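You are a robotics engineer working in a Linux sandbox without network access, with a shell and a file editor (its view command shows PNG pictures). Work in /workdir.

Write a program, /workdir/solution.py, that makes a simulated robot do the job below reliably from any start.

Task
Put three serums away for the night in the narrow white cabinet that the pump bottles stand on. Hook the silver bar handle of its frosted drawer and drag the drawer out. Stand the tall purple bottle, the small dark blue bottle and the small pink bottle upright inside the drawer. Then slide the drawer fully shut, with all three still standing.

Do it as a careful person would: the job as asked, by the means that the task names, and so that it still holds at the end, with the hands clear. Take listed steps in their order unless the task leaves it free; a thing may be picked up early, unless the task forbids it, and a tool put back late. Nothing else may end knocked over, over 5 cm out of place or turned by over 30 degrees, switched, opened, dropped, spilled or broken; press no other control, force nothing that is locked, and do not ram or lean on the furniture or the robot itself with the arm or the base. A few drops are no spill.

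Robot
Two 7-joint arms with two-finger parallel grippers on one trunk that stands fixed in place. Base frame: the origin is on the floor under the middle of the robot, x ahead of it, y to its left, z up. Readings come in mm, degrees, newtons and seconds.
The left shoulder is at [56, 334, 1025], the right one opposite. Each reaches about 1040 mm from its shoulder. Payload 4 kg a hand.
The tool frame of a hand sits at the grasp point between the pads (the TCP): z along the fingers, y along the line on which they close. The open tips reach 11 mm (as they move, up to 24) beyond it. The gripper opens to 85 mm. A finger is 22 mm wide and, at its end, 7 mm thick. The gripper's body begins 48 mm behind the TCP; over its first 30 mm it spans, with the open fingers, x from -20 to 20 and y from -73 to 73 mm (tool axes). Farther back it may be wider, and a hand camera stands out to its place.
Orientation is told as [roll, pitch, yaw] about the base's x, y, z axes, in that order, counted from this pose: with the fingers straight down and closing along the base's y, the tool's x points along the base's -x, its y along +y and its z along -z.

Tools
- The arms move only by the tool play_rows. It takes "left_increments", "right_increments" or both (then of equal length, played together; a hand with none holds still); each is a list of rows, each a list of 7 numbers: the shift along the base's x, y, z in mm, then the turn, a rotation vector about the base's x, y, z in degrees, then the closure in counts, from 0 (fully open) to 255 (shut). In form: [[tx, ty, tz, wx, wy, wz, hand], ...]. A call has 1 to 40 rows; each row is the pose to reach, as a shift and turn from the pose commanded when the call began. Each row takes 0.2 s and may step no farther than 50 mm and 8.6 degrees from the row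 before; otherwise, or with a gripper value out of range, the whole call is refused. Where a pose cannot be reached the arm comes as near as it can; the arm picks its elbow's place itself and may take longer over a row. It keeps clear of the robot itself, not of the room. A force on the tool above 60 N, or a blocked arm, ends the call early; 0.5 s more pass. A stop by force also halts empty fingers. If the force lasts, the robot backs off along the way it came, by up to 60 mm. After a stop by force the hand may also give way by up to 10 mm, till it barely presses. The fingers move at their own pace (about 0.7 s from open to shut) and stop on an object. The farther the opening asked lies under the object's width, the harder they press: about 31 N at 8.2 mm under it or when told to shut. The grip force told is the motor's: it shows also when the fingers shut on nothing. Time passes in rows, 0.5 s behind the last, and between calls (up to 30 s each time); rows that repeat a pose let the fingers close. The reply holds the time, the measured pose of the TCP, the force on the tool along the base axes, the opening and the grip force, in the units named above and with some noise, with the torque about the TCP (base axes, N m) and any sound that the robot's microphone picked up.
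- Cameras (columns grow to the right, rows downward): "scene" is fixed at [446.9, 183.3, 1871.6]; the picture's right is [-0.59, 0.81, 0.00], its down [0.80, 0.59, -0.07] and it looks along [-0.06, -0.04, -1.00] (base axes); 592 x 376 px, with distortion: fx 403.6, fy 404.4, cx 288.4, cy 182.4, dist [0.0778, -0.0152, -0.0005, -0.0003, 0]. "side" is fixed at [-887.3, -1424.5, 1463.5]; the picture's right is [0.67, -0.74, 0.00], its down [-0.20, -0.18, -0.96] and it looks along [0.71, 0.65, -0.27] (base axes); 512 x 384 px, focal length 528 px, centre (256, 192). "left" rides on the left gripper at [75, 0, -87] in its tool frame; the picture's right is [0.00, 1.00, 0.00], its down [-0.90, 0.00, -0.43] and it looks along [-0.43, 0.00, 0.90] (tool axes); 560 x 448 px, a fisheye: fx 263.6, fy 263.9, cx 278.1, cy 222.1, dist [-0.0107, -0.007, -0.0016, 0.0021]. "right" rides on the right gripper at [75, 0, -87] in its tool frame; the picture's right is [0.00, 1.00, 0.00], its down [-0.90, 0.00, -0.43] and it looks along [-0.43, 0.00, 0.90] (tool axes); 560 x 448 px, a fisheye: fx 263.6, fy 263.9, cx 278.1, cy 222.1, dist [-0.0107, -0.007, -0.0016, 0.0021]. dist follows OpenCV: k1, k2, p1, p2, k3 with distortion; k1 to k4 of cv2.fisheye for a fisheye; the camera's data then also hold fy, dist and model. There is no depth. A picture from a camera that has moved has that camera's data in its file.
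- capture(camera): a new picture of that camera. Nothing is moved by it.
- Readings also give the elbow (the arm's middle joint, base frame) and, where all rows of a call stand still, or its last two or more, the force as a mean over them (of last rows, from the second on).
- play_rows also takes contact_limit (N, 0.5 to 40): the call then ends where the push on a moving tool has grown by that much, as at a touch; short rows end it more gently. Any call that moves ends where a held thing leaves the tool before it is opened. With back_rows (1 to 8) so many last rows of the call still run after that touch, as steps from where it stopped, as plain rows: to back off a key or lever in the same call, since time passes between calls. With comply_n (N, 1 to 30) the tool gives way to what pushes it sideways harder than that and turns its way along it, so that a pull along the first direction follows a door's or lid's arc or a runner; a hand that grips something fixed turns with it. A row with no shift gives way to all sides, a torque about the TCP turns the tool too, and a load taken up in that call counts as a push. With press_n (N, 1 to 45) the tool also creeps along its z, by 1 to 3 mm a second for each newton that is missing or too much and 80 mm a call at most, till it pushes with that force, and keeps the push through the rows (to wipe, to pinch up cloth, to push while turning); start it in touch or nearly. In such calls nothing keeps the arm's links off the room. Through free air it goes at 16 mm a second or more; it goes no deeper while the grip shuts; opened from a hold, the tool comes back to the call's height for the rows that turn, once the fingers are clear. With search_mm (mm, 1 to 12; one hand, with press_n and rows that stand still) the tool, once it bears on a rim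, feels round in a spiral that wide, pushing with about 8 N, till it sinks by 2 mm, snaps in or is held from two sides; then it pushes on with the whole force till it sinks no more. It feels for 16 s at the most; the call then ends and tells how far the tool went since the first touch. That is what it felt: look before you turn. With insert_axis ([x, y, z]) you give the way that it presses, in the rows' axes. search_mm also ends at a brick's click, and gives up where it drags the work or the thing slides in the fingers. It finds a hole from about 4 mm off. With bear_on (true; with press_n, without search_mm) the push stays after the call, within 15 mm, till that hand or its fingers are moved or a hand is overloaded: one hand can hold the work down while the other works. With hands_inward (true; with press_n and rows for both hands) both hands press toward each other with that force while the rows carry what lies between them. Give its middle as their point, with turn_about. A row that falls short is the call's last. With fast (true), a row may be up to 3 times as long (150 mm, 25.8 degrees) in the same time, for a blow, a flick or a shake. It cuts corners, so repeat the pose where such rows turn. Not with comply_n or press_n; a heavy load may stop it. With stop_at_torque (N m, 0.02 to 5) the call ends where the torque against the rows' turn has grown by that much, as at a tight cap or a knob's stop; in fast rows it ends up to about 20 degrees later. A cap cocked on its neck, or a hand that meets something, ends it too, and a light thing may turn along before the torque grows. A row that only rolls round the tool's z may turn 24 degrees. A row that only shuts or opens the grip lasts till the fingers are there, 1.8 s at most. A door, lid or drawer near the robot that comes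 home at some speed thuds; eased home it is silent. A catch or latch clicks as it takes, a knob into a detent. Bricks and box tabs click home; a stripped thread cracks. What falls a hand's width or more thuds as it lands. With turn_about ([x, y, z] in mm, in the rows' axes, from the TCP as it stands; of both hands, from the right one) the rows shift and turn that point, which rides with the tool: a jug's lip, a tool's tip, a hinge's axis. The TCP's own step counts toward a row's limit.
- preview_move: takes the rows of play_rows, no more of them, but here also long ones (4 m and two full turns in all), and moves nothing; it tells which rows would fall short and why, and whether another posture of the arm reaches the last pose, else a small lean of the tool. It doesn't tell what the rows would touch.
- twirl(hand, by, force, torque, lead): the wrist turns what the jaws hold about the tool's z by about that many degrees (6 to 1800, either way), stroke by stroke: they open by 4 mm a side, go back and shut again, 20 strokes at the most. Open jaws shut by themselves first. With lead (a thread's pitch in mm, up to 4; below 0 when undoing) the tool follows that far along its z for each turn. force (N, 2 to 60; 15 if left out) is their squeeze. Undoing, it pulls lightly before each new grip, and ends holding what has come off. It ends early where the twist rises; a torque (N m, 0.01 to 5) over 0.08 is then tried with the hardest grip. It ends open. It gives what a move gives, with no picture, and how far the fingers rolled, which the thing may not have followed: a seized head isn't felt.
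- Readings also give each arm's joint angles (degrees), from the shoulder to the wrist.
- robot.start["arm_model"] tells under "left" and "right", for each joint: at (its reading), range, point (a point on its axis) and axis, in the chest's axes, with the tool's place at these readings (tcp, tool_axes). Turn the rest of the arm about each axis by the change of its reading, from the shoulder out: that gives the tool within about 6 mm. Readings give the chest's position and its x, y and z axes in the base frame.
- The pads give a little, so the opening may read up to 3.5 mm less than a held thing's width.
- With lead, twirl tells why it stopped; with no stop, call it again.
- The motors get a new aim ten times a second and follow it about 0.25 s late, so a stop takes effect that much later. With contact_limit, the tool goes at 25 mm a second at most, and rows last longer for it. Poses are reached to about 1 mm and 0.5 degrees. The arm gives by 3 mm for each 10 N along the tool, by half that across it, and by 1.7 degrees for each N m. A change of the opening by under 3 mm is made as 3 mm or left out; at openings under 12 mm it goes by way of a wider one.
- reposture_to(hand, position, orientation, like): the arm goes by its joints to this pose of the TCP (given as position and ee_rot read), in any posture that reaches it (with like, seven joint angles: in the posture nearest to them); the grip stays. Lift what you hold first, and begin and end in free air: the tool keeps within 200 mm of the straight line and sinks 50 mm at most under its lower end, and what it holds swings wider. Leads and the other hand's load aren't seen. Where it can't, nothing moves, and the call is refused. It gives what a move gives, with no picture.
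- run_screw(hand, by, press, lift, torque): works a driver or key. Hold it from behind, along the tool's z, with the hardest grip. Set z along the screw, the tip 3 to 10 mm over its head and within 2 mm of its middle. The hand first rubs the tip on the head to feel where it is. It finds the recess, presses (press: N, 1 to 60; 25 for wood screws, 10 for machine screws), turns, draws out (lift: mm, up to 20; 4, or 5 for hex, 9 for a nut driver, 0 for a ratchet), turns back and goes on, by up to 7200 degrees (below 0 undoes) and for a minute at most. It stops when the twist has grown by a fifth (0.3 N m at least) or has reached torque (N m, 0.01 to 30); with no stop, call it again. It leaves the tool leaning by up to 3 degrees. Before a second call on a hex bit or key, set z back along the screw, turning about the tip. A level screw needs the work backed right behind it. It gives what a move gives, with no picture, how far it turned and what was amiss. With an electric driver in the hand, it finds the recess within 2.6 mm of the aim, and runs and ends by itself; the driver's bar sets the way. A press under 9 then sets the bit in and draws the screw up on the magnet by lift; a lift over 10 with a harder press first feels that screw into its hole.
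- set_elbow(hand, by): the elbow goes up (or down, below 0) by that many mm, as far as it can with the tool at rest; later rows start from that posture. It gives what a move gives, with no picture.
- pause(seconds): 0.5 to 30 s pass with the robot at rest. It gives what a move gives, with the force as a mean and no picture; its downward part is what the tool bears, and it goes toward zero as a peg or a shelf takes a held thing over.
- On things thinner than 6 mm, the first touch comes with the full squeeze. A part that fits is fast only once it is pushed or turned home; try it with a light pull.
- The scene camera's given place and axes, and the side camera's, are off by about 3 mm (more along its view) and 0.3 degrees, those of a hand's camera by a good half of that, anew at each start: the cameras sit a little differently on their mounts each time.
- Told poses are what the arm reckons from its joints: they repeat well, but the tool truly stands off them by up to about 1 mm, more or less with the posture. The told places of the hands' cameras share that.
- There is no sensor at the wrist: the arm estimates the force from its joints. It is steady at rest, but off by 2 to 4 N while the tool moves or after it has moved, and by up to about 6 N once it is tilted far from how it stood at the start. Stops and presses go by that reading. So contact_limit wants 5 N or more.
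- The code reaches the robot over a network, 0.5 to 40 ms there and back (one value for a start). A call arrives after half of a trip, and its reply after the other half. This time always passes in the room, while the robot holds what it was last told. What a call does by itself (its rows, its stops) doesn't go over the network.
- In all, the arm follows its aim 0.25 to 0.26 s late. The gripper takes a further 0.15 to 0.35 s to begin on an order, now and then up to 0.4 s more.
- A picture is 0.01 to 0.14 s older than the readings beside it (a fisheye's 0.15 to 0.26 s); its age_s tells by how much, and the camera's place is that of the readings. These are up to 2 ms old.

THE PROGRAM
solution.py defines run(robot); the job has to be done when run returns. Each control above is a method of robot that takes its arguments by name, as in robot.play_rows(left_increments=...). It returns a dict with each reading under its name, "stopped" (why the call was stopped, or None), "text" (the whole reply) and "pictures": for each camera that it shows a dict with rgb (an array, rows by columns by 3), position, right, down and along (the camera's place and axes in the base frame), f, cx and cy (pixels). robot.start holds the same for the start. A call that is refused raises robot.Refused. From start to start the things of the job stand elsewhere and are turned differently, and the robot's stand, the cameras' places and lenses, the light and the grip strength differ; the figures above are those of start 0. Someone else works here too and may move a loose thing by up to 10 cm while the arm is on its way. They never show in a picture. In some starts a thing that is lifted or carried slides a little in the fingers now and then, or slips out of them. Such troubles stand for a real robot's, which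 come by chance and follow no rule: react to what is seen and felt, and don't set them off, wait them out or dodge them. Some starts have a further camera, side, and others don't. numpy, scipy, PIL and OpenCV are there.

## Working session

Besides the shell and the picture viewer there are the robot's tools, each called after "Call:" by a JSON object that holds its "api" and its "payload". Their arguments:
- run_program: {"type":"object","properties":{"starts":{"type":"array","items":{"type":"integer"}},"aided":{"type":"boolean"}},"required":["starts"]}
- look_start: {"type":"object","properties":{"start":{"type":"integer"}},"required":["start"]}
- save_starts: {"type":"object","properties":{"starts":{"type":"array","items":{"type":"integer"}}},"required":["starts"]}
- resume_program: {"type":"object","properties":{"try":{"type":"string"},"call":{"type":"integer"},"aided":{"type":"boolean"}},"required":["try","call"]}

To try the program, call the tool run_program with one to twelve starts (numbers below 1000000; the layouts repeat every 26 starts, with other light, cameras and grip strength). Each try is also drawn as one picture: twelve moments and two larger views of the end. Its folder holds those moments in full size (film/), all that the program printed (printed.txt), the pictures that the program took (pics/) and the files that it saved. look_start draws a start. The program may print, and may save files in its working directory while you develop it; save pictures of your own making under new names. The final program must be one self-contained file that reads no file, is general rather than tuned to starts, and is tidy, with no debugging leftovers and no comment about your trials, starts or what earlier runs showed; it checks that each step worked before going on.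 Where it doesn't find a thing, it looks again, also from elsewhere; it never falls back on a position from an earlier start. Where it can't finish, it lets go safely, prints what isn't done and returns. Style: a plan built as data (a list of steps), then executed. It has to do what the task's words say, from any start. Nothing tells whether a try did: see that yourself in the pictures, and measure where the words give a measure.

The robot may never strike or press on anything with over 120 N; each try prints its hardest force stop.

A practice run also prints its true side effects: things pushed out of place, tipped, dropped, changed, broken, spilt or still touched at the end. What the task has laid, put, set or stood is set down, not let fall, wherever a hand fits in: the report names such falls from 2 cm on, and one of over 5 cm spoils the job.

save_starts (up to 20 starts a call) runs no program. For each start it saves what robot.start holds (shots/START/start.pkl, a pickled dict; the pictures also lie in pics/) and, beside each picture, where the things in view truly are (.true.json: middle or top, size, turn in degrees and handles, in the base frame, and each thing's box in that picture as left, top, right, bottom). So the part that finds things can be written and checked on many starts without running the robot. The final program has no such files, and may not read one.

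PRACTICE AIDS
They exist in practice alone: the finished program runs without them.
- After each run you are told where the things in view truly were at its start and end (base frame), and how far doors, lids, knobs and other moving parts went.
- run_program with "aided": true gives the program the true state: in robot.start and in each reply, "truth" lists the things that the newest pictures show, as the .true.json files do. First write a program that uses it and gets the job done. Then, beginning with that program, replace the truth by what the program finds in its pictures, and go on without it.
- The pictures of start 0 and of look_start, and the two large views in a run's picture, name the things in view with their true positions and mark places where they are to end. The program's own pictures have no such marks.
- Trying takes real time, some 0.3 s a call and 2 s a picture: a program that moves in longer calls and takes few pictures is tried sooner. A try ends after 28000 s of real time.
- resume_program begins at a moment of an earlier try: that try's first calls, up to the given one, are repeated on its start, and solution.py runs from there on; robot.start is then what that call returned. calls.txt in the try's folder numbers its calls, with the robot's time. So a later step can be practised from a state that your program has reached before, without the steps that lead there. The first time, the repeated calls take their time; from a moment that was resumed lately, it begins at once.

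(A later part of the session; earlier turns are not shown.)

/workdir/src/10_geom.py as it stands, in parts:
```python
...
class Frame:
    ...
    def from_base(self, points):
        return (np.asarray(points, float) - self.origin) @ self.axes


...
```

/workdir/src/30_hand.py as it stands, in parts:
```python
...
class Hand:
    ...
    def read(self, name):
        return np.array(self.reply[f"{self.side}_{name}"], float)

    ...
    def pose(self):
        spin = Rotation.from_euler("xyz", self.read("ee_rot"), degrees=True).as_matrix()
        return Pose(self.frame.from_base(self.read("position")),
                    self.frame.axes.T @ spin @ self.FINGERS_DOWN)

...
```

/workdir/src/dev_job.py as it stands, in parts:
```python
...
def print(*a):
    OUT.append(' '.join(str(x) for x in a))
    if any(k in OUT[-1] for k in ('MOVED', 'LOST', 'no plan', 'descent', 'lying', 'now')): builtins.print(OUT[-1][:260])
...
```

```bash
cd /workdir; ls -la . src; cat src/10_geom.py src/20_space.py src/30_hand.py
```

```text
.:
total 96
drwxr-xr-x  8 agent agent  4096 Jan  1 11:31 .
drwxr-xr-x 22 root  root   4096 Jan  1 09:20 ..
-rw-r--r--  1 agent agent  3968 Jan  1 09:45 base.py
-rw-r--r--  1 agent agent  2207 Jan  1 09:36 cam.py
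-rw-r--r--  1 agent agent   709 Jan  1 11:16 data.py
-rw-r--r--  1 agent agent  1252 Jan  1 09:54 ex.py
-rw-r--r--  1 agent agent  1479 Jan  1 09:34 kin.py
-rw-r--r--  1 agent agent   129 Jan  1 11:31 mkex.sh
-rw-r--r--  1 agent agent   757 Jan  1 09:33 mont.py
drwxr-xr-x  2 agent agent  4096 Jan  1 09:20 pics
-rw-r--r--  1 agent agent  2938 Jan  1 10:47 plan0.py
drwxr-xr-x 61 agent agent  4096 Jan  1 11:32 runs
drwxr-xr-x 28 agent agent  4096 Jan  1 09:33 shots
-rw-r--r--  1 agent agent   452 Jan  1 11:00 show.py
-rw-r--r--  1 agent agent 17655 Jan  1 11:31 solution.py
drwxr-xr-x  2 agent agent  4096 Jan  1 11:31 src
drwxr-xr-x  3 agent agent  4096 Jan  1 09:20 start0
-rw-r--r--  1 agent agent   750 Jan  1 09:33 summ.py
drwxr-xr-x  2 agent agent  4096 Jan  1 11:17 tmp
-rw-r--r--  1 agent agent   526 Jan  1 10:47 wire.py

src:
total 44
drwxr-xr-x 2 agent agent 4096 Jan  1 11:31 .
drwxr-xr-x 8 agent agent 4096 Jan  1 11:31 ..
-rw-r--r-- 1 agent agent 3761 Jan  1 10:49 10_geom.py
-rw-r--r-- 1 agent agent 3608 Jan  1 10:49 20_space.py
-rw-r--r-- 1 agent agent 4006 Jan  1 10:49 30_hand.py
-rw-r--r-- 1 agent agent 1832 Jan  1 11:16 40_view.py
-rw-r--r-- 1 agent agent 5256 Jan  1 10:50 50_plan.py
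-rw-r--r-- 1 agent agent 7328 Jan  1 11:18 dev_job.py
-rw-r--r-- 1 agent agent 1022 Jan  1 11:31 ex_slip.py
"""Put the purple, the dark blue and the pink serum upright into the cabinet's drawer.

Lengths are in mm and angles in degrees. Places are told in the cabinet's frame unless
said otherwise: its origin is on the floor under the middle of the shut drawer's bar,
x points into the cabinet, y to the left and z up.
"""
from collections import namedtuple

import cv2
import numpy as np
from scipy import ndimage
from scipy.optimize import least_squares
from scipy.spatial.transform import Rotation

UP = np.array([0.0, 0.0, 1.0])

# The furniture's build, as boxes of (x range, y range, z range).
TOP_Z, FLOOR_Z, BAR_Z, BAR_WIDTH, TRAVEL = 900.0, 603.0, 655.0, 12.0, 330.0
CABINET = ((13, 500), (-178, 178), (0, TOP_Z))
DRAWER = (
    ((-6, 26), (-131, 131), (649, 661)),      # bar
    ((25, 33), (-143, 143), (590, 856)),      # frosted front
    ((33, 47), (-135, 135), (590, 702)),      # the tray's front wall
    ((40, 400), (127, 135), (590, 702)),      # left wall
    ((40, 400), (-135, -127), (590, 702)),    # right wall
    ((239, 400), (-118, 118), (590, 785)),    # cartons in the back
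    ((40, 400), (-127, 127), (590, FLOOR_Z)),  # floor
)
# Places in the drawer, as seen when it is shut, in the order in which they are filled.
SLOTS = ((102, -85), (170, -55), (104, -22), (140, 40), (105, 95))

# A bottle's build: radius, and the heights of the collar's edges and of the cap's top.
Build = namedtuple("Build", "radius shoulder neck height")
SERUMS = {
    "purple": Build(18.5, 110, 127, 175),
    "dark blue": Build(15.0, 68, 84, 116),
    "pink": Build(15.0, 75, 91, 123),
}
Pose = namedtuple("Pose", "position axes")


class Trouble(Exception):
    """A step could not be done."""


# ---------------------------------------------------------------- geometry

def unit(vector):
    return vector / np.linalg.norm(vector, axis=-1, keepdims=True)


def turn(vector):
    """The matrix of a rotation vector."""
    return Rotation.from_rotvec(vector, degrees=True).as_matrix()


def turn_between(start, end):
    return Rotation.from_matrix(end @ start.T).as_rotvec(degrees=True)


def aim(yaw, pitch):
    """Tool axes that point along yaw and down by pitch, with the camera on top."""
    return turn(UP * yaw) @ turn([0, pitch, 0]) @ np.array([[0, 0, 1], [0, -1, 0], [1, 0, 0]])


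def shifted(pose, shift):
    return Pose(pose.position + shift, pose.axes)


def blend(start, end, share):
    spin = turn(share * turn_between(start.axes, end.axes))
    return Pose(start.position + share * (end.position - start.position), spin @ start.axes)


def steps_between(start, end, step, angle):
    return int(np.ceil(max(np.linalg.norm(end.position - start.position) / step,
                           np.linalg.norm(turn_between(start.axes, end.axes)) / angle, 1)))


class Frame:
    """A level frame that stands at (x, y) of the base frame, turned by yaw."""

    def __init__(self, x=0.0, y=0.0, yaw=0.0):
        self.place = np.array([x, y, yaw], float)
        self.origin = np.array([x, y, 0.0])
        self.axes = turn(UP * yaw)

    def to_base(self, points):
        return self.origin + np.asarray(points, float) @ self.axes.T

    def from_base(self, points):
        return (np.asarray(points, float) - self.origin) @ self.axes


class Bottle:
    """A bottle with its foot's middle and its axis; name is None for those that stay."""

    def __init__(self, name, build, foot, axis=UP):
        self.name, self.build = name, build
        self.foot, self.axis = np.array(foot, float), np.array(axis, float)

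    def at(self, height):
        return self.foot + height * self.axis

    @property
    def upright(self):
        return self.axis[2] > 0.9

    @property
    def in_drawer(self):
        return self.foot[2] < TOP_Z - 100


# ---------------------------------------------------------------- clearance

def box_points(*ranges, step=9):
    lines = [np.linspace(low, high, int(np.ceil((high - low) / step)) + 1) for low, high in ranges]
    points = np.stack(np.meshgrid(*lines, indexing="ij"), -1)
    skin = np.ones(points.shape[:3], bool)
    skin[1:-1, 1:-1, 1:-1] = False
    return points[skin]


def tube_points(heights, radii):
    angles = np.radians(np.arange(0, 360, 15))
    return np.vstack([np.c_[r * np.cos(angles), r * np.sin(angles), np.full(len(angles), z)]
                      for z, r in np.broadcast(heights, radii)])


def hand_points(opening):
    """Points on the skin of the gripper, its cameras and the wrist, in the tool frame."""
    half = opening / 2
    finger = [box_points((-11, 11), (half, half + 8), (0, 22)),
              box_points((-11, 11), (half, half + 14), (-18, 0))]
    for back in range(20, 95, 8):
        outer = np.interp(back, [20, 25, 78, 95], [half + 22, half + 27, max(65, half + 31), 60])
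        finger.append(box_points((-19, 19), (half + 4 if back < 48 else 0, outer), (-back, -back)))
    finger = np.vstack(finger)
    backs = np.arange(95, 360, 12)
    return np.vstack([finger, finger * [1, -1, 1],
                      tube_points(-backs, np.interp(backs, [240, 300], [38, 48])),
                      box_points((-54, -33), (-17, 17), (-122, -85)),
                      box_points((38, 98), (-14, 14), (-118, -85)),
                      box_points((36, 80), (-45, 45), (-164, -143))])


def held_points(bottle, grasp):
    """Points on the skin of a bottle, in the tool frame of the hand that holds it."""
    side = unit(np.cross(bottle.axis, grasp.axes[:, 0] + 0.1 * grasp.axes[:, 1]))
    axes = np.array([side, np.cross(bottle.axis, side), bottle.axis])
    skin = tube_points(np.linspace(0, bottle.build.height, 12), bottle.build.radius) @ axes
    return (bottle.foot + skin - grasp.position) @ grasp.axes


class Space:
    """The cabinet with its drawer slid out, and bottles, as things to keep clear of."""

    def __init__(self, slide, bottles):
        self.boxes = np.array((CABINET,) + DRAWER, float)
        self.boxes[1:, 0] -= slide
        posts = [(1e4, 1e4, 0, 0)]
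        for bottle in bottles:
            radius, height = bottle.build.radius, bottle.build.height
            if bottle.upright:
                posts.append((*bottle.foot[:2], radius, bottle.foot[2] + height))
            else:
                posts += [(*bottle.at(h)[:2], radius, bottle.foot[2] + radius)
                          for h in np.linspace(radius / 2, height - radius / 2, 8)]
        self.posts = np.array(posts, float)

    def gap(self, points, pose, floors=True):
        """The least distance of tool points at a pose; without floors, only to walls and bottles."""
        points = (pose.position + points @ pose.axes.T)[:, None]
        boxes = self.boxes if floors else self.boxes[1:-1]
        out = np.maximum(np.maximum(boxes[..., 0] - points, points - boxes[..., 1]), 0)
        aside = np.linalg.norm(points[..., :2] - self.posts[:, :2], axis=-1) - self.posts[:, 2]
        over = points[..., 2] - self.posts[:, 3]
        return min(np.sqrt((out ** 2).sum(-1).min()),
                   np.hypot(np.maximum(aside, 0), np.maximum(over, 0)).min())

    def gap_along(self, points, poses, floors=True):
        gaps = []
        for start, end in zip(poses, poses[1:]):
            count = steps_between(start, end, 15, 5)
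            gaps += [self.gap(points, blend(start, end, k / count), floors) for k in range(count + 1)]
        return min(gaps)


# ---------------------------------------------------------------- arms

class Hand:
    """One arm, moved by poses that are told in a frame."""

    FINGERS_DOWN = np.diag([-1.0, 1.0, -1.0])
    EASY_POSTURE = [-40, 35, -55, 110, -20, -40, -20]
    WRIST_BACK, REACH = 309.5, 718.0

    def __init__(self, robot, side):
        self.robot, self.side, self.frame = robot, side, Frame()
        chest = np.array(robot.start["chest position"])
        joint = robot.start["arm_model"][side]["point"][1]
        self.base_shoulder = chest + np.array(joint) @ np.array(robot.start["chest axes"])
        self.reply = robot.start
        self.closure = self.closure_for(self.opening)

    def read(self, name):
        return np.array(self.reply[f"{self.side}_{name}"], float)

    @property
    def pose(self):
        spin = Rotation.from_euler("xyz", self.read("ee_rot"), degrees=True).as_matrix()
        return Pose(self.frame.from_base(self.read("position")),
                    self.frame.axes.T @ spin @ self.FINGERS_DOWN)

    @property
    def opening(self):
        return float(self.read("gripper_width"))

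    @property
    def force(self):
        return self.read("ft_force") @ self.frame.axes

    @property
    def shoulder(self):
        return self.frame.from_base(self.base_shoulder)

    @staticmethod
    def closure_for(opening):
        return int(round(np.interp(opening, [0, 23.4, 34.8, 58.8, 85], [255, 185, 150, 80, 0])))

    def stretch(self, pose):
        """The distance from the shoulder to the wrist at a pose."""
        return np.linalg.norm(pose.position - self.WRIST_BACK * pose.axes[:, 2] - self.shoulder)

    def rows(self, poses):
        here, axes = self.pose, self.frame.axes
        return {f"{self.side}_increments": [
            [*(axes @ (pose.position - here.position)).tolist(),
             *(axes @ turn_between(here.axes, pose.axes)).tolist(), self.closure] for pose in poses]}

    def can_follow(self, poses):
        if max(self.stretch(pose) for pose in poses) > self.REACH + 4:
            return False
        try:
            reply = self.robot.preview_move(**self.rows(poses))
        except self.robot.Refused:
            return False
        return "would fall short" not in reply["text"]

    def move(self, goal, speed=170, **options):
        """Go straight to goal, easing in and out; tell whether the hand got there."""
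        start = self.pose
        count = steps_between(start, goal, speed / 5, min(speed / 20, 7.5))
        if "contact_limit" in options:
            pace = np.ones(count)
        else:
            pace = np.convolve(np.ones(count), np.ones(3))
        poses = [blend(start, goal, share) for share in np.cumsum(pace) / pace.sum()] + [goal]
        for first in range(0, len(poses), 40):
            part = poses[first:first + 40]
            self.reply = self.robot.play_rows(**self.rows(part), **options)
            if self.reply["stopped"]:
                return False
        miss = self.pose.position - goal.position
        return bool("comply_n" in options or np.linalg.norm(miss) < 8
                    and np.linalg.norm(turn_between(self.pose.axes, goal.axes)) < 4)

    def go(self, *poses, **options):
        for pose in poses:
            if not self.move(pose, **options):
                raise Trouble(f"the {self.side} hand did not get to its place: "
                              f"{self.reply['stopped'] or 'out of reach'}")

    def grip(self, opening):
        self.closure = self.closure_for(opening)
        self.reply = self.robot.play_rows(**self.rows([self.pose] * 3))

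    def unwind(self, position, axes):
        """Swing through free air to a pose of the base frame, in an easy posture."""
        angles = Rotation.from_matrix(axes @ self.FINGERS_DOWN).as_euler("xyz", degrees=True)
        self.reply = self.robot.reposture_to(hand=self.side, position=list(map(float, position)),
                                             orientation=angles.tolist(), like=self.EASY_POSTURE)
```

```bash
cd /workdir; cat src/40_view.py src/50_plan.py src/dev_job.py; cat mkex.sh; cat src/ex_slip.py
```

```text
# ---------------------------------------------------------------- pictures

class View:
    """A picture with its camera, in the base frame."""

    def __init__(self, picture):
        self.rgb = np.asarray(picture["rgb"], np.float32)
        self.position = np.array(picture["position"], float)
        self.axes = np.array([picture["right"], picture["down"], picture["along"]], float)
        self.focal = np.array([picture["f"], picture.get("fy", picture["f"])])
        self.centre = np.array([picture["cx"], picture["cy"]])
        self.lens = np.r_[picture.get("dist", []), np.zeros(5)]
        self.fisheye = picture.get("model") == "fisheye"

    def project(self, points):
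        x, y, z = np.moveaxis((points - self.position) @ self.axes.T, -1, 0)
        k = self.lens
        if self.fisheye:
            radius = np.hypot(x, y) + 1e-9
            angle = np.arctan2(radius, z)
            scale = angle * np.polyval([k[3], k[2], k[1], k[0], 1], np.minimum(angle ** 2, 2)) / radius
            flat = np.stack([x * scale, y * scale], -1)
        else:
            x, y = x / np.maximum(z, 1), y / np.maximum(z, 1)
            square = np.minimum(x * x + y * y, 2)
            scale = np.polyval([k[4], k[1], k[0], 1], square)
            flat = np.stack([x * scale + 2 * k[2] * x * y + k[3] * (square + 2 * x * x),
                             y * scale + 2 * k[3] * x * y + k[2] * (square + 2 * y * y)], -1)
        return self.centre + self.focal * flat


def sample(image, pixels):
    """The image's values at pixels; zero outside."""
    flat = pixels.reshape(-1, 2).astype(np.float32)
    grid = np.resize(flat, (len(flat) // 1000 + 1, 1000, 2))
    values = cv2.remap(image, grid, None, cv2.INTER_LINEAR)
    return values.reshape(grid.size // 2, -1)[:len(flat)].reshape(pixels.shape[:-1] + image.shape[2:])


# ---------------------------------------------------------------- choosing grasps and ways

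Move = namedtuple("Move", "gap opening hover grasp carry place")
FINGER_PLAY = 8      # room between each open finger and the bottle
PAD_LEAD = 6         # the bottle sits this far beyond the TCP, in the middle of the pads


def heading(pose):
    return unit(pose.axes[:, 2] * [1, 1, 0])


def side_grasp(foot, build, yaw, pitch):
    """The pose that holds a standing bottle just under its cap."""
    axes = aim(yaw, pitch)
    return Pose(foot + UP * (build.shoulder + 1) - PAD_LEAD * axes[:, 2], axes)


def best_place(hand, space, build, feet, pitch, yaws):
    """The roomiest way to stand a bottle at one of feet, which come in order of preference."""
    skin = hand_points(2 * (build.radius + FINGER_PLAY))
    best = (-np.inf, 0, None)
    for cost, foot in feet:
        around = space.gap(tube_points([20, build.height], build.radius), Pose(foot, np.eye(3)), False)
        for yaw in yaws:
            pose = side_grasp(foot, build, yaw, pitch)
            if min(around, 17) - cost > best[0] and 330 < hand.stretch(pose) < hand.REACH:
                gap = min(around, space.gap(skin, pose))
                merit = min(gap, 17) - cost - 0.02 * abs(yaw - np.mean(yaws))
                best = max(best, (merit, gap, pose), key=lambda choice: choice[0])
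    return best[1:]


def side_grasps(hand, space, bottle, pitch):
    """Grasps of a standing bottle at one pitch, as (cost, gap, pose)."""
    skin = hand_points(2 * (bottle.build.radius + FINGER_PLAY))
    toward = bottle.foot - hand.shoulder
    natural = np.degrees(np.arctan2(toward[1], toward[0]))
    for swing in range(-60, 61, 4):
        pose = side_grasp(bottle.foot, bottle.build, natural + swing, pitch)
        stretch = hand.stretch(shifted(pose, 20 * UP))
        if 340 < stretch < hand.REACH:
            cost = 0.04 * abs(swing) + 0.08 * max(stretch - 680, 0) + 0.15 * abs(pitch - 36)
            yield cost, space.gap(skin, pose), pose


def way_down(hand, space, bottle, grasp, opening, gap):
    """A pose clear above the bottle from which the open hand comes straight to the grasp."""
    rise = bottle.at(bottle.build.height)[2] - grasp.position[2] + 45
    for back in (0, 30, 60, 100, 150):
        hover = shifted(grasp, UP * rise - back * heading(grasp))
        if hand.stretch(hover) < hand.REACH and \
                space.gap_along(hand_points(opening), [hover, grasp]) > min(gap, 12) - 2:
            return hover
    return None


def way_across(hand, space, bottle, grasp, place, gap):
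    """The lowest roomy way that carries a bottle from grasp to above place."""
    skin, load = hand_points(2 * bottle.build.radius), held_points(bottle, grasp)
    best = (-np.inf, None)
    for rise in (45, 95, 150, 210):
        for back in (0, 50, 110, 190):
            away = shifted(grasp, UP * rise - back * heading(grasp))
            over = Pose(np.r_[place.position[:2], max(away.position[2], place.position[2] + rise)],
                        place.axes)
            way = [shifted(grasp, 20 * UP), away, over]
            if max(hand.stretch(pose) for pose in way) > hand.REACH:
                continue
            near, far = (min(space.gap_along(skin, part), space.gap_along(load, part, False))
                         for part in (way[:2], way[1:]))
            merit = min(near - min(gap, 14), far - 20, 0) - 0.01 * rise - 0.002 * back
            if min(near, far) > 3 and merit > best[0]:
                best = (merit, way)
        if best[0] > -0.01 * rise - 1:
            break
    return best[1]


def plan_move(hand, space, bottle, feet, yaws):
    """The roomiest way for a hand to take a standing bottle and stand it at one of feet."""
    choices = []
    for pitch in (40, 35, 30, 25, 20):
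        grasps = [choice for choice in side_grasps(hand, space, bottle, pitch) if choice[1] > 3]
        if grasps:
            room, place = best_place(hand, space, bottle.build, feet, pitch, yaws)
            if room > 5:
                choices += [(min(gap, 24) + min(room, 14) - cost, gap, room, grasp, place)
                            for cost, gap, grasp in grasps]
    opening = 2 * (bottle.build.radius + FINGER_PLAY)
    for _, gap, room, grasp, place in sorted(choices, key=lambda choice: -choice[0])[:8]:
        hover = way_down(hand, space, bottle, grasp, opening, gap)
        carry = hover and way_across(hand, space, bottle, grasp, place, gap)
        if carry and hand.can_follow([hover, grasp, *carry, place]):
            return Move(min(gap, room), opening, hover, grasp, carry, place)
    return None


def way_to(hand, space, goal):
    """Poses that take the empty hand to goal, over whatever stands between."""
    start, skin = hand.pose, hand_points(85)
    need = min(space.gap(skin, start) - 2, space.gap(skin, goal) - 2, 25)
    for level in (0, 1060, 1120, 1180, 1240):
        lifted = [Pose(np.r_[pose.position[:2], level], pose.axes)
                  for pose in (start, goal) if pose.position[2] < level]
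        way = lifted + [goal] if goal.position[2] < level else lifted[:1] + [goal]
        if space.gap_along(skin, [start] + way) >= need and hand.can_follow(way):
            return way
    return None


import pickle
np.set_printoptions(precision=1, suppress=True, linewidth=200)
KIND = {164: "purple", 109: "dark blue", 116: "pink"}
import builtins
OUT = []
def print(*a):
    OUT.append(' '.join(str(x) for x in a))
    if any(k in OUT[-1] for k in ('MOVED', 'LOST', 'no plan', 'descent', 'lying', 'now')): builtins.print(OUT[-1][:260])
def run(robot):
    log = [dict(robot.start, tag='start')]
    try:
        job(robot, log)
    finally:
        pickle.dump(log, open('log.pkl', 'wb')); open('out.txt', 'w').write('\n'.join(OUT) + '\n')

def job(robot, log):
    L, R = Hand(robot, 'left'), Hand(robot, 'right')
    bar = [t for t in robot.start['truth'] if 'handles' in t][0]['handles'][0]
    frame = Frame(bar[0], bar[1], 45)
    known, others = {}, []
    def digest(r, tag):
        for t in r['truth']:
            if 'bottle' in t['name'] and 'cap' not in t['name']:
                p = frame.from_base(t['centre']); n = KIND.get(int(t['size'][2]))
                foot = np.r_[p[:2], t['foot_top_z'][0]]
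                if n:
                    if n in known and (np.linalg.norm(known[n].foot - foot) > 3 or t['tilt'] > 1) and not held[0] == n and not tag.startswith('shut'):
                        print('  MOVED', tag, n, known[n].foot, '->', foot, t['tilt'])
                    known[n] = Bottle(n, SERUMS[n], foot); known[n].t = t
                elif all(np.linalg.norm(o.foot - foot) > 12 for o in others):
                    others.append(Bottle(None, Build(t['size'][0] / 2, 0, 0, t['size'][2] + (11 if t['size'][0] > 33 else 7)), foot))
    held = [None]
    def cap(c, tag):
        r = robot.capture(camera=c); r['tag'] = tag; H = L if c != 'right' else R
        r['pose'] = tuple(H.pose); r['opening'] = H.opening; r['q'] = H.read('joint angles'); log.append(r); digest(r, tag); return r
    digest(robot.start, 'start')
    for H, p, y in ((L, [580, 380, 1200], -20), (R, [600, -270, 1200], 25)):
        q = H.pose.position
        H.go(Pose(np.array([q[0], np.sign(q[1]) * max(abs(q[1]), 250), 1250]), H.pose.axes))
        H.unwind(p, aim(y, 25)); H.frame = frame; cap(H.side, 'home')
    cap('scene', 'home')
    P = lambda a, b, z, y, p: Pose(np.array([a, b, z], float), aim(y, p))
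    R.go(P(-170, -60, 1050, 0, 20), P(-130, 0, 750, 0, 20)); cap('right', 'front')
    G = aim(0, 50) @ turn([0, 0, 90]); B0 = np.array([0, 0, BAR_Z])
    R.closure = 185
    R.go(Pose(B0 - 130 * G[:, 2], G), Pose(B0 - 60 * G[:, 2], G)); cap('right', 'hook')
    ok = R.move(Pose(B0 - 10 * G[:, 2], G), speed=25, contact_limit=8)
    R.grip(0); x0 = R.pose.position
    ok = R.move(shifted(R.pose, [-320, 0, 0]), speed=90, comply_n=8)
    slide = x0[0] - R.pose.position[0]
    print('pulled', ok, R.pose.position - x0, turn_between(G, R.pose.axes), R.opening, R.force, R.read('joint angles'))
    cap('right', 'pulled')
    left = list(SERUMS); tries = 0
    while left and tries < 7:
        tries += 1
        k = 3 - len(left)
        if tries == 1 or not again:
            views = [('V1', P(20, 230, 1140, -70, 28)), ('V2', P(-70, 110, 1110, -38, 22)), ('V3', P(-100, -10, 1090, -14, 18)), ('V4', P(-70, -130, 1090, 8, 18))]
            for tag, pose in (views if tries == 1 else views[::-1][1:]):
                if L.can_follow([pose]): L.go(pose); cap('left', tag + ' %d' % k)
                else: print('now unreachable', tag)
        again = False
        feet = [(4 * abs(i - k) + 0.1 * np.hypot(da, db), np.array([a + da - slide, b + db, FLOOR_Z])) for i, (a, b) in enumerate(SLOTS) for da in (0, -10, 10) for db in (0, -10, 10)]
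        feet.sort(key=lambda f: f[0])
        space_for = lambda n: Space(slide, others + [b for m, b in known.items() if m != n])
        plans = []
        for n in left:
            if known[n].t['tilt'] > 20: print('lying', n, known[n].t); continue
            m = plan_move(L, space_for(n), known[n], feet, range(-122, -57, 8))
            if m: plans.append((m.gap, n, m))
            if m and m.gap >= 8: plans = plans[-1:]; break
        if not plans: print('no plan'); return
        _, n, m = max(plans, key=lambda x: x[0]); foot = known[n].foot.copy()
        z = m.grasp.axes[:, 2]
        print(n, foot, 'gap %.0f yaw %.0f pitch %.0f' % (m.gap, np.degrees(np.arctan2(z[1], z[0])), -np.degrees(np.arcsin(z[2]))), 'lift', m.carry[1].position - m.grasp.position, 'place', m.place.position + [slide, 0, 0])
        again = True
        look = shifted(m.hover, -80 * heading(m.hover) + 10 * UP)
        L.closure = L.closure_for(m.opening)
        L.go(*way_to(L, space_for(None), look)); cap('left', 'look ' + n)
        if np.linalg.norm(known[n].foot - foot) > 3: continue
        L.go(m.hover); cap('left', 'hover ' + n)
        if np.linalg.norm(known[n].foot - foot) > 3: continue
        ok = L.move(m.grasp, speed=25, contact_limit=7); cap('left', 'around ' + n)
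        if not ok or np.linalg.norm(known[n].foot - foot) > 3: print('descent', ok, L.reply['stopped']); L.go(m.hover); continue
        L.grip(0); held[0] = n; cap('left', 'gripped ' + n); out = f'  w {L.opening}'
        def state():
            t = known[n].t; d = (frame.from_base(t['centre']) - L.pose.position)
            return f" | w{L.opening} d{np.round([d @ heading(L.pose), d[2]])} t{t['tilt']}"
        ok = True
        for i, pose in enumerate(m.carry + [shifted(m.place, 80 * UP)]):
            ok = L.move(pose, speed=110); cap('left', f'carry{i} ' + n); out += state()
            if not ok: break
            d = frame.from_base(known[n].t['centre'])[2] - L.pose.position[2]
            slid = known[n].t['size'][2] / 2 - SERUMS[n].shoulder - 5 - d
            if slid > 10 and i < 2: break
        print(out)
        if slid > 3: print('now slid', n, i, out)
        if ok and i < 2:
            if i == 1: L.go(Pose(np.r_[m.grasp.position[:2], L.pose.position[2] + 3], m.grasp.axes), speed=40)
            L.move(shifted(m.grasp, -5 * UP), speed=15, contact_limit=6); L.grip(m.opening); held[0] = None; known.pop(n); L.go(m.hover); cap('left', 'again ' + n); continue
        if not ok:
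            print('  LOST', i, L.reply['stopped'], L.pose.position, known[n].t); held[0] = None
            robot.pause(seconds=2); cap('scene', 'lost'); L.grip(m.opening); L.go(shifted(L.pose, 80 * UP - 60 * heading(L.pose))); cap('left', 'lost'); print('  now', known[n].t)
            continue
        F0 = L.force
        ok = L.move(shifted(m.place, -8 * UP), speed=20, contact_limit=6)
        print('  down', ok, L.pose.position - m.place.position, L.force - F0, state(), 'q', L.read('joint angles'))
        L.grip(m.opening); held[0] = None
        L.move(shifted(L.pose, 110 * UP), speed=80)
        again = False
        L.go(P(135 - slide, 110, 860, -90, 28)); cap('left', 'check ' + n)
        L.go(P(135 - slide, 60, 1060, -60, 25))
        left.remove(n)
    L.go(shifted(L.pose, [0, 200, 100])); cap('left', 'end')
    ok = R.move(Pose(x0 - [12, 0, 0], G), speed=60, comply_n=8); F0 = R.force
    ok2 = R.move(shifted(R.pose, [20, 0, 0]), speed=12, contact_limit=15)
    print('shut', ok, ok2, R.pose.position - x0, R.force - F0, R.reply['text'][-200:] if 'sound' in R.reply['text'] else '')
    R.grip(23.4); R.go(Pose(B0 - 60 * G[:, 2], G), speed=60); cap('right', 'shut'); R.go(Pose(B0 - 130 * G[:, 2], G), P(-130, 0, 750, 0, 20)); cap('right', 'shut front')
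cat src/10_geom.py src/20_space.py src/30_hand.py src/50_plan.py > solution.py; sed "s/PARAMS/$1/" src/ex_slip.py >> solution.py

np.set_printoptions(precision=1, suppress=True, linewidth=200)
def run(robot):
    global PAD_LEAD
    LEAD, UNDER, PITCH, DZ = PARAMS
    PAD_LEAD = LEAD
    import pickle
    st = dict(robot.start)
    if 'arm_model' not in st: robot.start['arm_model'] = {'left': {'point': [None, [60, 335, 0]]}}
    L = Hand(robot, 'left'); L.frame = frame = Frame(760, 103, 45)
    g = shifted(side_grasp(np.array([79.9, 112.4, 900]), SERUMS['purple'], -53, PITCH), DZ * UP)
    L.go(shifted(g, 107 * UP)); robot.capture(camera='left'); L.move(g, speed=25, contact_limit=7); L.grip(37 - UNDER)
    def state():
        t = [t for t in L.reply['truth'] if t.get('size', [0] * 3)[2] == 164][0]; d = frame.from_base(t['centre']) - L.pose.position
        print('z %.0f w %.1f gf %.0f d %s tilt %s' % (L.pose.position[2] - g.position[2], L.opening, L.read('grasp_force'), np.round([d @ heading(L.pose), d[2]]), t['tilt']), L.reply['stopped'])
    state()
    for h in (20, 45, 80):
        L.move(shifted(g, h * UP), speed=110); state()
```

```bash
cd /workdir; cat data.py show.py mont.py cam.py; ls tries 2>/dev/null | head -100; nproc; free -g
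```

```text
import pickle,glob,numpy as np
KIND={164:'purple',109:'dark blue',116:'pink'}
def logs(pat):
    out=[]
    for p in pat.split():
        out+=sorted(glob.glob(f'runs/{p}/log.pkl'),key=lambda f:int(f.split('start')[1].split('/')[0]))
    for f in out: yield f.split('/')[1],pickle.load(open(f,'rb'))
def bar(log): return np.array([t for t in log[0]['truth'] if 'handles' in t][0]['handles'][0])
def bottles(log,upto=None):
    L=[]
    for r in log[:upto]:
        for t in r.get('truth',[]):
            if 'bottle' in t['name'] and 'cap' not in t['name'] and t['foot_top_z'][0]==900:
                if not any(np.hypot(*(np.array(t['centre'][:2])-u['centre'][:2]))<10 for u in L): L.append(t)
    return L
import sys,pickle,re
from mont import mont
log=pickle.load(open(sys.argv[1]+'/log.pkl','rb'));pat=sys.argv[2];cols=int(sys.argv[3]) if len(sys.argv)>3 else 4;sc=float(sys.argv[4]) if len(sys.argv)>4 else 0.8
ims=[];lab=[]
for i,r in enumerate(log):
    for k,c in r.get('pictures',{}).items():
        t=f"{i} {r['tag']} {k}"
        if re.search(pat,t): ims.append(c['rgb'][:,:,::-1].copy());lab.append(t)
print(lab);mont(ims,'tmp/m.png',cols,sc,lab)
import sys,cv2,numpy as np
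def mont(files,out,cols=3,scale=1.0,labels=None):
    ims=[cv2.imread(f) if isinstance(f,str) else f for f in files]
    ims=[cv2.resize(i,None,fx=scale,fy=scale,interpolation=cv2.INTER_CUBIC) if scale!=1 else i.copy() for i in ims]
    h=max(i.shape[0] for i in ims);w=max(i.shape[1] for i in ims)
    rows=(len(ims)+cols-1)//cols
    M=np.zeros((rows*h,cols*w,3),np.uint8)
    for k,i in enumerate(ims):
        if labels is not None: cv2.putText(i,str(labels[k]),(5,18),0,0.6,(0,255,0),2)
        M[k//cols*h:k//cols*h+i.shape[0],k%cols*w:k%cols*w+i.shape[1]]=i
    cv2.imwrite(out,M)
if __name__=='__main__':
    mont(sys.argv[4:],sys.argv[1],int(sys.argv[2]),float(sys.argv[3]),[f.split('/')[-1][:-4] for f in sys.argv[4:]])
import numpy as np,cv2,json,pickle
def load(png):
    c=json.load(open(png[:-4]+'.json'));c['rgb']=cv2.imread(png)[:,:,::-1].copy();return c
def project(c,P):
    P=np.asarray(P,float);M=np.array([c['right'],c['down'],c['along']],float)
    X=(P-np.array(c['position']))@M.T
    x,y,z=X[...,0],X[...,1],X[...,2];k=c.get('dist');fy=c.get('fy',c['f'])
    if c.get('model')=='fisheye':
        r=np.hypot(x,y)+1e-9;t=np.arctan2(r,z);t2=t*t
        s=t*(1+t2*(k[0]+t2*(k[1]+t2*(k[2]+t2*k[3]))))/r;a,b=x*s,y*s
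    else:
        a,b=x/z,y/z
        if k is not None:
            r2=np.minimum(a*a+b*b,2);s=1+r2*(k[0]+r2*(k[1]+r2*k[4]))
            a,b=a*s+2*k[2]*a*b+k[3]*(r2+2*a*a),b*s+k[2]*(r2+2*b*b)+2*k[3]*a*b
    return np.stack([c['cx']+c['f']*a,c['cy']+fy*b],-1)
def ray(c,px):
    px=np.asarray(px,float).reshape(-1,1,2);K=np.array([[c['f'],0,c['cx']],[0,c.get('fy',c['f']),c['cy']],[0,0,1]])
    if c.get('model')=='fisheye': n=cv2.fisheye.undistortPoints(px,K,np.array(c['dist'],float))
    else: n=cv2.undistortPoints(px,K,np.array(c.get('dist',[0]*5),float))
    d=np.c_[n[:,0],np.ones(len(n))]@np.array([c['right'],c['down'],c['along']])
    return d/np.linalg.norm(d,axis=1)[:,None]
def rectify(c,o,e1,e2,r1,r2,res=1.0,grid=50):
    s=np.arange(r1[0],r1[1],res*np.sign(r1[1]-r1[0]));t=np.arange(r2[0],r2[1],res*np.sign(r2[1]-r2[0]))
    P=np.array(o)+s[None,:,None]*np.array(e1)+t[:,None,None]*np.array(e2)
    m=project(c,P).astype(np.float32)
    im=cv2.remap(np.ascontiguousarray(c['rgb'][:,:,::-1]),m[...,0],m[...,1],cv2.INTER_CUBIC)
    if grid:
        for g in range(-1500,1500,grid):
            i=np.argmin(abs(s-g))
            if abs(s[i]-g)<res: im[::3,i]=(0,0,255);cv2.putText(im,str(g),(i+2,12),0,0.4,(255,0,0))
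            i=np.argmin(abs(t-g))
            if abs(t[i]-g)<res: im[i,::3]=(0,0,255);cv2.putText(im,str(g),(2,i-2),0,0.4,(255,0,0))
    return im
A=np.array([1,1,0])/2**.5;B=np.array([-1,1,0])/2**.5;Z=np.array([0,0,1.])
def tri(cs,pxs):
    M=np.zeros((3,3));v=np.zeros(3)
    for c,p in zip(cs,pxs):
        d=ray(c,p)[0];N=np.eye(3)-np.outer(d,d);M+=N;v+=N@np.array(c['position'])
    X=np.linalg.solve(M,v);return X,[np.round(project(c,X)-p,1) for c,p in zip(cs,pxs)]
2
               total        used        free      shared  buff/cache   available
Mem:               3           0           3           0           0           3
Swap:              0           0           0
```

```bash
cd /workdir; python - <<'E'
s=open('src/ex_slip.py').read()
s=s.replace("""        t = [t for t in L.reply['truth'] if t.get('size', [0] * 3)[2] == 164][0]; d = frame.from_base(t['centre']) - L.pose.position
""","""        ts = [t for t in robot.capture(camera='left')['truth'] if abs(t.get('size', [0] * 3)[2] - 164) < 0.6]
        if not ts: print('not listed', L.opening, L.reply['stopped']); return
        t = ts[0]; d = frame.from_base(t['centre']) - L.pose.position
""")
open('src/ex_slip.py','w').write(s)
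E
sh mkex.sh "6,4,35,0"; sed -n 20,40p runs/013_start12/calls.txt | cut -c1-200; cat runs/013_start12/out.txt
```

```text
20 46.0 s capture
21 46.1 s preview_move
22 50.4 s play_rows
23 50.4 s capture
24 50.5 s preview_move
25 52.4 s play_rows
26 52.4 s capture
27 53.0 s preview_move
28 53.0 s preview_move
29 56.4 s play_rows
30 56.4 s capture
31 58.1 s play_rows
32 58.2 s capture
33 63.3 s play_rows
34 63.3 s capture
35 64.8 s play_rows
36 64.9 s capture
37 66.2 s play_rows
38 66.2 s capture
39 68.3 s play_rows
40 68.4 s capture
pulled True [-319.2    0.8    0.2] [-0.6 -0.7 -0.3] 11.7 [1.  1.8 0.2] [-22.2  79.  -44.5 123.7 -11.6 -40.8 -14.7]
now unreachable V4
purple [ 79.9 112.4 900. ] gap 18 yaw -53 pitch 35 lift [ 0.  0. 45.] place [103.4 -80.3 717.4]
  MOVED carry1 purple pink [111.7 -48.1 900. ] -> [106.8 -50.2 900. ] 0
  w 35.6 | w35.6 d[  5. -33.] t0 | w0.0 d[  49. -140.] t90
  LOST 1 stopped in row 5 (left hand): the held thing left the tool; the commanded pose is now the measured one [  77.4  115.7 1058.5] {'name': 'serum bottle', 'centre': [782.0, 236.0, 919.0], 'size': [37.0, 37.0, 164.0], 'yaw': 88.0, 'tilt': 90, 'foot_top_z': [896.0, 941.0]}
  MOVED lost purple [109.6  78.5 896. ] -> [109.6  78.5 896. ] 90
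  MOVED lost purple [109.6  78.5 896. ] -> [109.6  78.5 896. ] 90
  now {'name': 'serum bottle', 'centre': [782.0, 236.0, 919.0], 'size': [37.0, 37.0, 164.0], 'yaw': 88.0, 'tilt': 90, 'foot_top_z': [896.0, 941.0]}
lying purple {'name': 'serum bottle', 'centre': [782.0, 236.0, 919.0], 'size': [37.0, 37.0, 164.0], 'yaw': 88.0, 'tilt': 90, 'foot_top_z': [896.0, 941.0]}
dark blue [ 32.5  -5.7 900. ] gap 21 yaw -61 pitch 35 lift [ 0.  0. 45.] place [113.4 -70.3 675.4]
  MOVED look dark blue purple [109.6  78.5 896. ] -> [109.6  78.5 896. ] 90
  MOVED hover dark blue purple [109.6  78.5 896. ] -> [109.6  78.5 896. ] 90
  MOVED around dark blue purple [109.6  78.5 896. ] -> [109.6  78.5 896. ] 90
  MOVED gripped dark blue purple [109.6  78.5 896. ] -> [109.6  78.5 896. ] 90
  MOVED carry0 dark blue purple [109.6  78.5 896. ] -> [109.6  78.5 896. ] 90
  w 29.6 | w29.6 d[  6. -38.] t1
now slid dark blue 0   w 29.6 | w29.6 d[  6. -38.] t1
  MOVED again dark blue purple [109.6  78.5 896. ] -> [109.6  78.5 896. ] 90
lying purple {'name': 'serum bottle', 'centre': [782.0, 236.0, 919.0], 'size': [37.0, 37.0, 164.0], 'yaw': 88.0, 'tilt': 90, 'foot_top_z': [896.0, 941.0]}
dark blue [ 33.9  -5.7 900. ] gap 21 yaw -61 pitch 35 lift [ 0.  0. 45.] place [113.4 -70.3 675.4]
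  MOVED look dark blue purple [109.6  78.5 896. ] -> [109.6  78.5 896. ] 90
  MOVED hover dark blue purple [109.6  78.5 896. ] -> [109.6  78.5 896. ] 90
  MOVED around dark blue purple [109.6  78.5 896. ] -> [109.6  78.5 896. ] 90
  MOVED gripped dark blue purple [109.6  78.5 896. ] -> [109.6  78.5 896. ] 90
  MOVED carry0 dark blue purple [109.6  78.5 896. ] -> [109.6  78.5 896. ] 90
  MOVED carry1 dark blue purple [109.6  78.5 896. ] -> [109.6  78.5 896. ] 90
  MOVED carry2 dark blue purple [109.6  78.5 896. ] -> [109.6  78.5 896. ] 90
  MOVED carry3 dark blue purple [109.6  78.5 896. ] -> [109.6  78.5 896. ] 90
  w 29.6 | w29.6 d[  6. -19.] t0 | w29.6 d[  6. -18.] t1 | w29.6 d[  5. -18.] t0 | w29.1 d[  5. -19.] t0
  down False [ 0.4 -0.4  0.7] [-0.2 -0.1  0.7]  | w29.1 d[ 5. 61.] t0 q [-10.   98.2 -67.8  83.1 -40.3 -18.  129. ]
  MOVED check dark blue purple [109.6  78.5 896. ] -> [109.6  78.5 896. ] 90
  MOVED check dark blue dark blue [-207.2  -75.7  682. ] -> [-206.5  -75.   603. ] 0
  MOVED V3 1 purple [109.6  78.5 896. ] -> [109.6  78.5 896. ] 90
  MOVED V2 1 purple [109.6  78.5 896. ] -> [109.6  78.5 896. ] 90
  MOVED V1 1 purple [109.6  78.5 896. ] -> [109.6  78.5 896. ] 90
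lying purple {'name': 'serum bottle', 'centre': [782.0, 236.0, 919.0], 'size': [37.0, 37.0, 164.0], 'yaw': 88.0, 'tilt': 90, 'foot_top_z': [896.0, 941.0]}
no plan
```

Call:
{"api": "resume_program", "payload": {"try": "013_start12", "call": 29, "aided": true}}

```text
start 12: the program ran to its end; ended at 70 s after 11 calls; force stops 0; side effects: serum is still touched; serum cabinet drawer is still touched; picture: runs/015_start12/film.png
truly, at the start (base frame, mm): serum cabinet drawer middle [900.0, 243.0, 647.0], slid to 0.0 (shut 0.0, open 330.0); serum bottle middle [737.0, 239.0, 982.0], turned 84.0 degrees; serum bottle middle [787.0, 122.0, 955.0], turned -135.0 degrees; serum bottle middle [873.0, 148.0, 958.0], turned 133.0 degrees; serum bottle cap middle [737.0, 239.0, 1051.0], turned 84.0 degrees; serum bottle cap middle [787.0, 122.0, 1000.0], turned -135.0 degrees; serum bottle cap middle [822.0, 296.0, 1016.0], turned -53.0 degrees; serum bottle middle [826.0, 217.0, 959.0], turned -55.0 degrees
truly, at the end (base frame, mm): serum cabinet drawer middle [674.0, 17.0, 647.0], slid to 319.2 (shut 0.0, open 330.0); serum bottle middle [736.0, 239.0, 1062.0], turned 84.0 degrees; serum bottle middle [787.0, 122.0, 955.0], turned -135.0 degrees; serum bottle middle [873.0, 148.0, 958.0], turned 133.0 degrees; serum bottle cap middle [737.0, 239.0, 1130.0], turned 84.0 degrees; serum bottle cap middle [822.0, 296.0, 1016.0], turned -53.0 degrees; serum bottle cap middle [787.0, 122.0, 1000.0], turned -135.0 degrees; serum bottle middle [826.0, 217.0, 959.0], turned -55.0 degrees; serum bottle middle [822.0, 296.0, 963.0], turned -53.0 degrees; serum bottle middle [885.0, 246.0, 965.0], turned -57.0 degrees; cleanser bottle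 cap middle [910.0, 370.0, 1053.0], turned -41.0 degrees; serum bottle middle [914.0, 199.0, 966.0], turned -41.0 degrees; serum bottle middle [935.0, 275.0, 986.0], turned -53.0 degrees; cleanser bottle middle [910.0, 370.0, 984.0], turned -41.0 degrees; hydra serum box middle [697.0, 83.0, 693.0], turned -47.0 degrees; calm serum box middle [740.0, 40.0, 693.0], turned -43.0 degrees
truly, parts that move: serum cabinet drawer slides from 0 (shut) to 330 (open) mm: 0 at the start, 0 to 319.2 on the way, 319.2 at the end
z -0 w 35.9 gf 14 d [  5. -32.] tilt 0 None
z 20 w 35.9 gf 14 d [  4. -33.] tilt 0 None
z 45 w 35.9 gf 14 d [  4. -32.] tilt 0 None
z 80 w 35.9 gf 14 d [  5. -32.] tilt 1 None
```

```bash
cd /workdir; sh mkex.sh "6,37,35,0"
```

```text
(no output)
```

Call:
{"api": "resume_program", "payload": {"try": "013_start12", "call": 29, "aided": true}}

```text
start 12: the program ran to its end; ended at 70 s after 11 calls; force stops 0; side effects: serum is still touched; serum cabinet drawer is still touched; picture: runs/016_start12/film.png
truly, at the start (base frame, mm): serum cabinet drawer middle [900.0, 243.0, 647.0], slid to 0.0 (shut 0.0, open 330.0); serum bottle middle [737.0, 239.0, 982.0], turned 84.0 degrees; serum bottle middle [787.0, 122.0, 955.0], turned -135.0 degrees; serum bottle middle [873.0, 148.0, 958.0], turned 133.0 degrees; serum bottle cap middle [737.0, 239.0, 1051.0], turned 84.0 degrees; serum bottle cap middle [787.0, 122.0, 1000.0], turned -135.0 degrees; serum bottle cap middle [822.0, 296.0, 1016.0], turned -53.0 degrees; serum bottle middle [826.0, 217.0, 959.0], turned -55.0 degrees
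truly, at the end (base frame, mm): serum cabinet drawer middle [674.0, 17.0, 647.0], slid to 319.5 (shut 0.0, open 330.0); serum bottle middle [737.0, 238.0, 1062.0], turned 85.0 degrees; serum bottle middle [787.0, 122.0, 955.0], turned -135.0 degrees; serum bottle middle [873.0, 148.0, 958.0], turned 133.0 degrees; serum bottle cap middle [737.0, 238.0, 1130.0], turned 85.0 degrees; serum bottle cap middle [822.0, 296.0, 1016.0], turned -53.0 degrees; serum bottle cap middle [787.0, 122.0, 1000.0], turned -135.0 degrees; serum bottle middle [826.0, 217.0, 959.0], turned -55.0 degrees; serum bottle middle [822.0, 296.0, 963.0], turned -53.0 degrees; serum bottle middle [885.0, 246.0, 965.0], turned -57.0 degrees; cleanser bottle cap middle [910.0, 370.0, 1053.0], turned -41.0 degrees; serum bottle middle [914.0, 199.0, 966.0], turned -41.0 degrees; serum bottle middle [935.0, 275.0, 986.0], turned -53.0 degrees; cleanser bottle middle [910.0, 370.0, 984.0], turned -41.0 degrees; hydra serum box middle [696.0, 82.0, 693.0], turned -47.0 degrees; calm serum box middle [740.0, 40.0, 693.0], turned -43.0 degrees
truly, parts that move: serum cabinet drawer slides from 0 (shut) to 330 (open) mm: 0 at the start, 0 to 319.5 on the way, 319.5 at the end
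z -0 w 35.6 gf 30 d [  5. -32.] tilt 0 None
z 21 w 35.6 gf 30 d [  5. -32.] tilt 0 None
z 44 w 35.6 gf 30 d [  4. -33.] tilt 1 None
z 79 w 35.6 gf 30 d [  5. -32.] tilt 0 None
```

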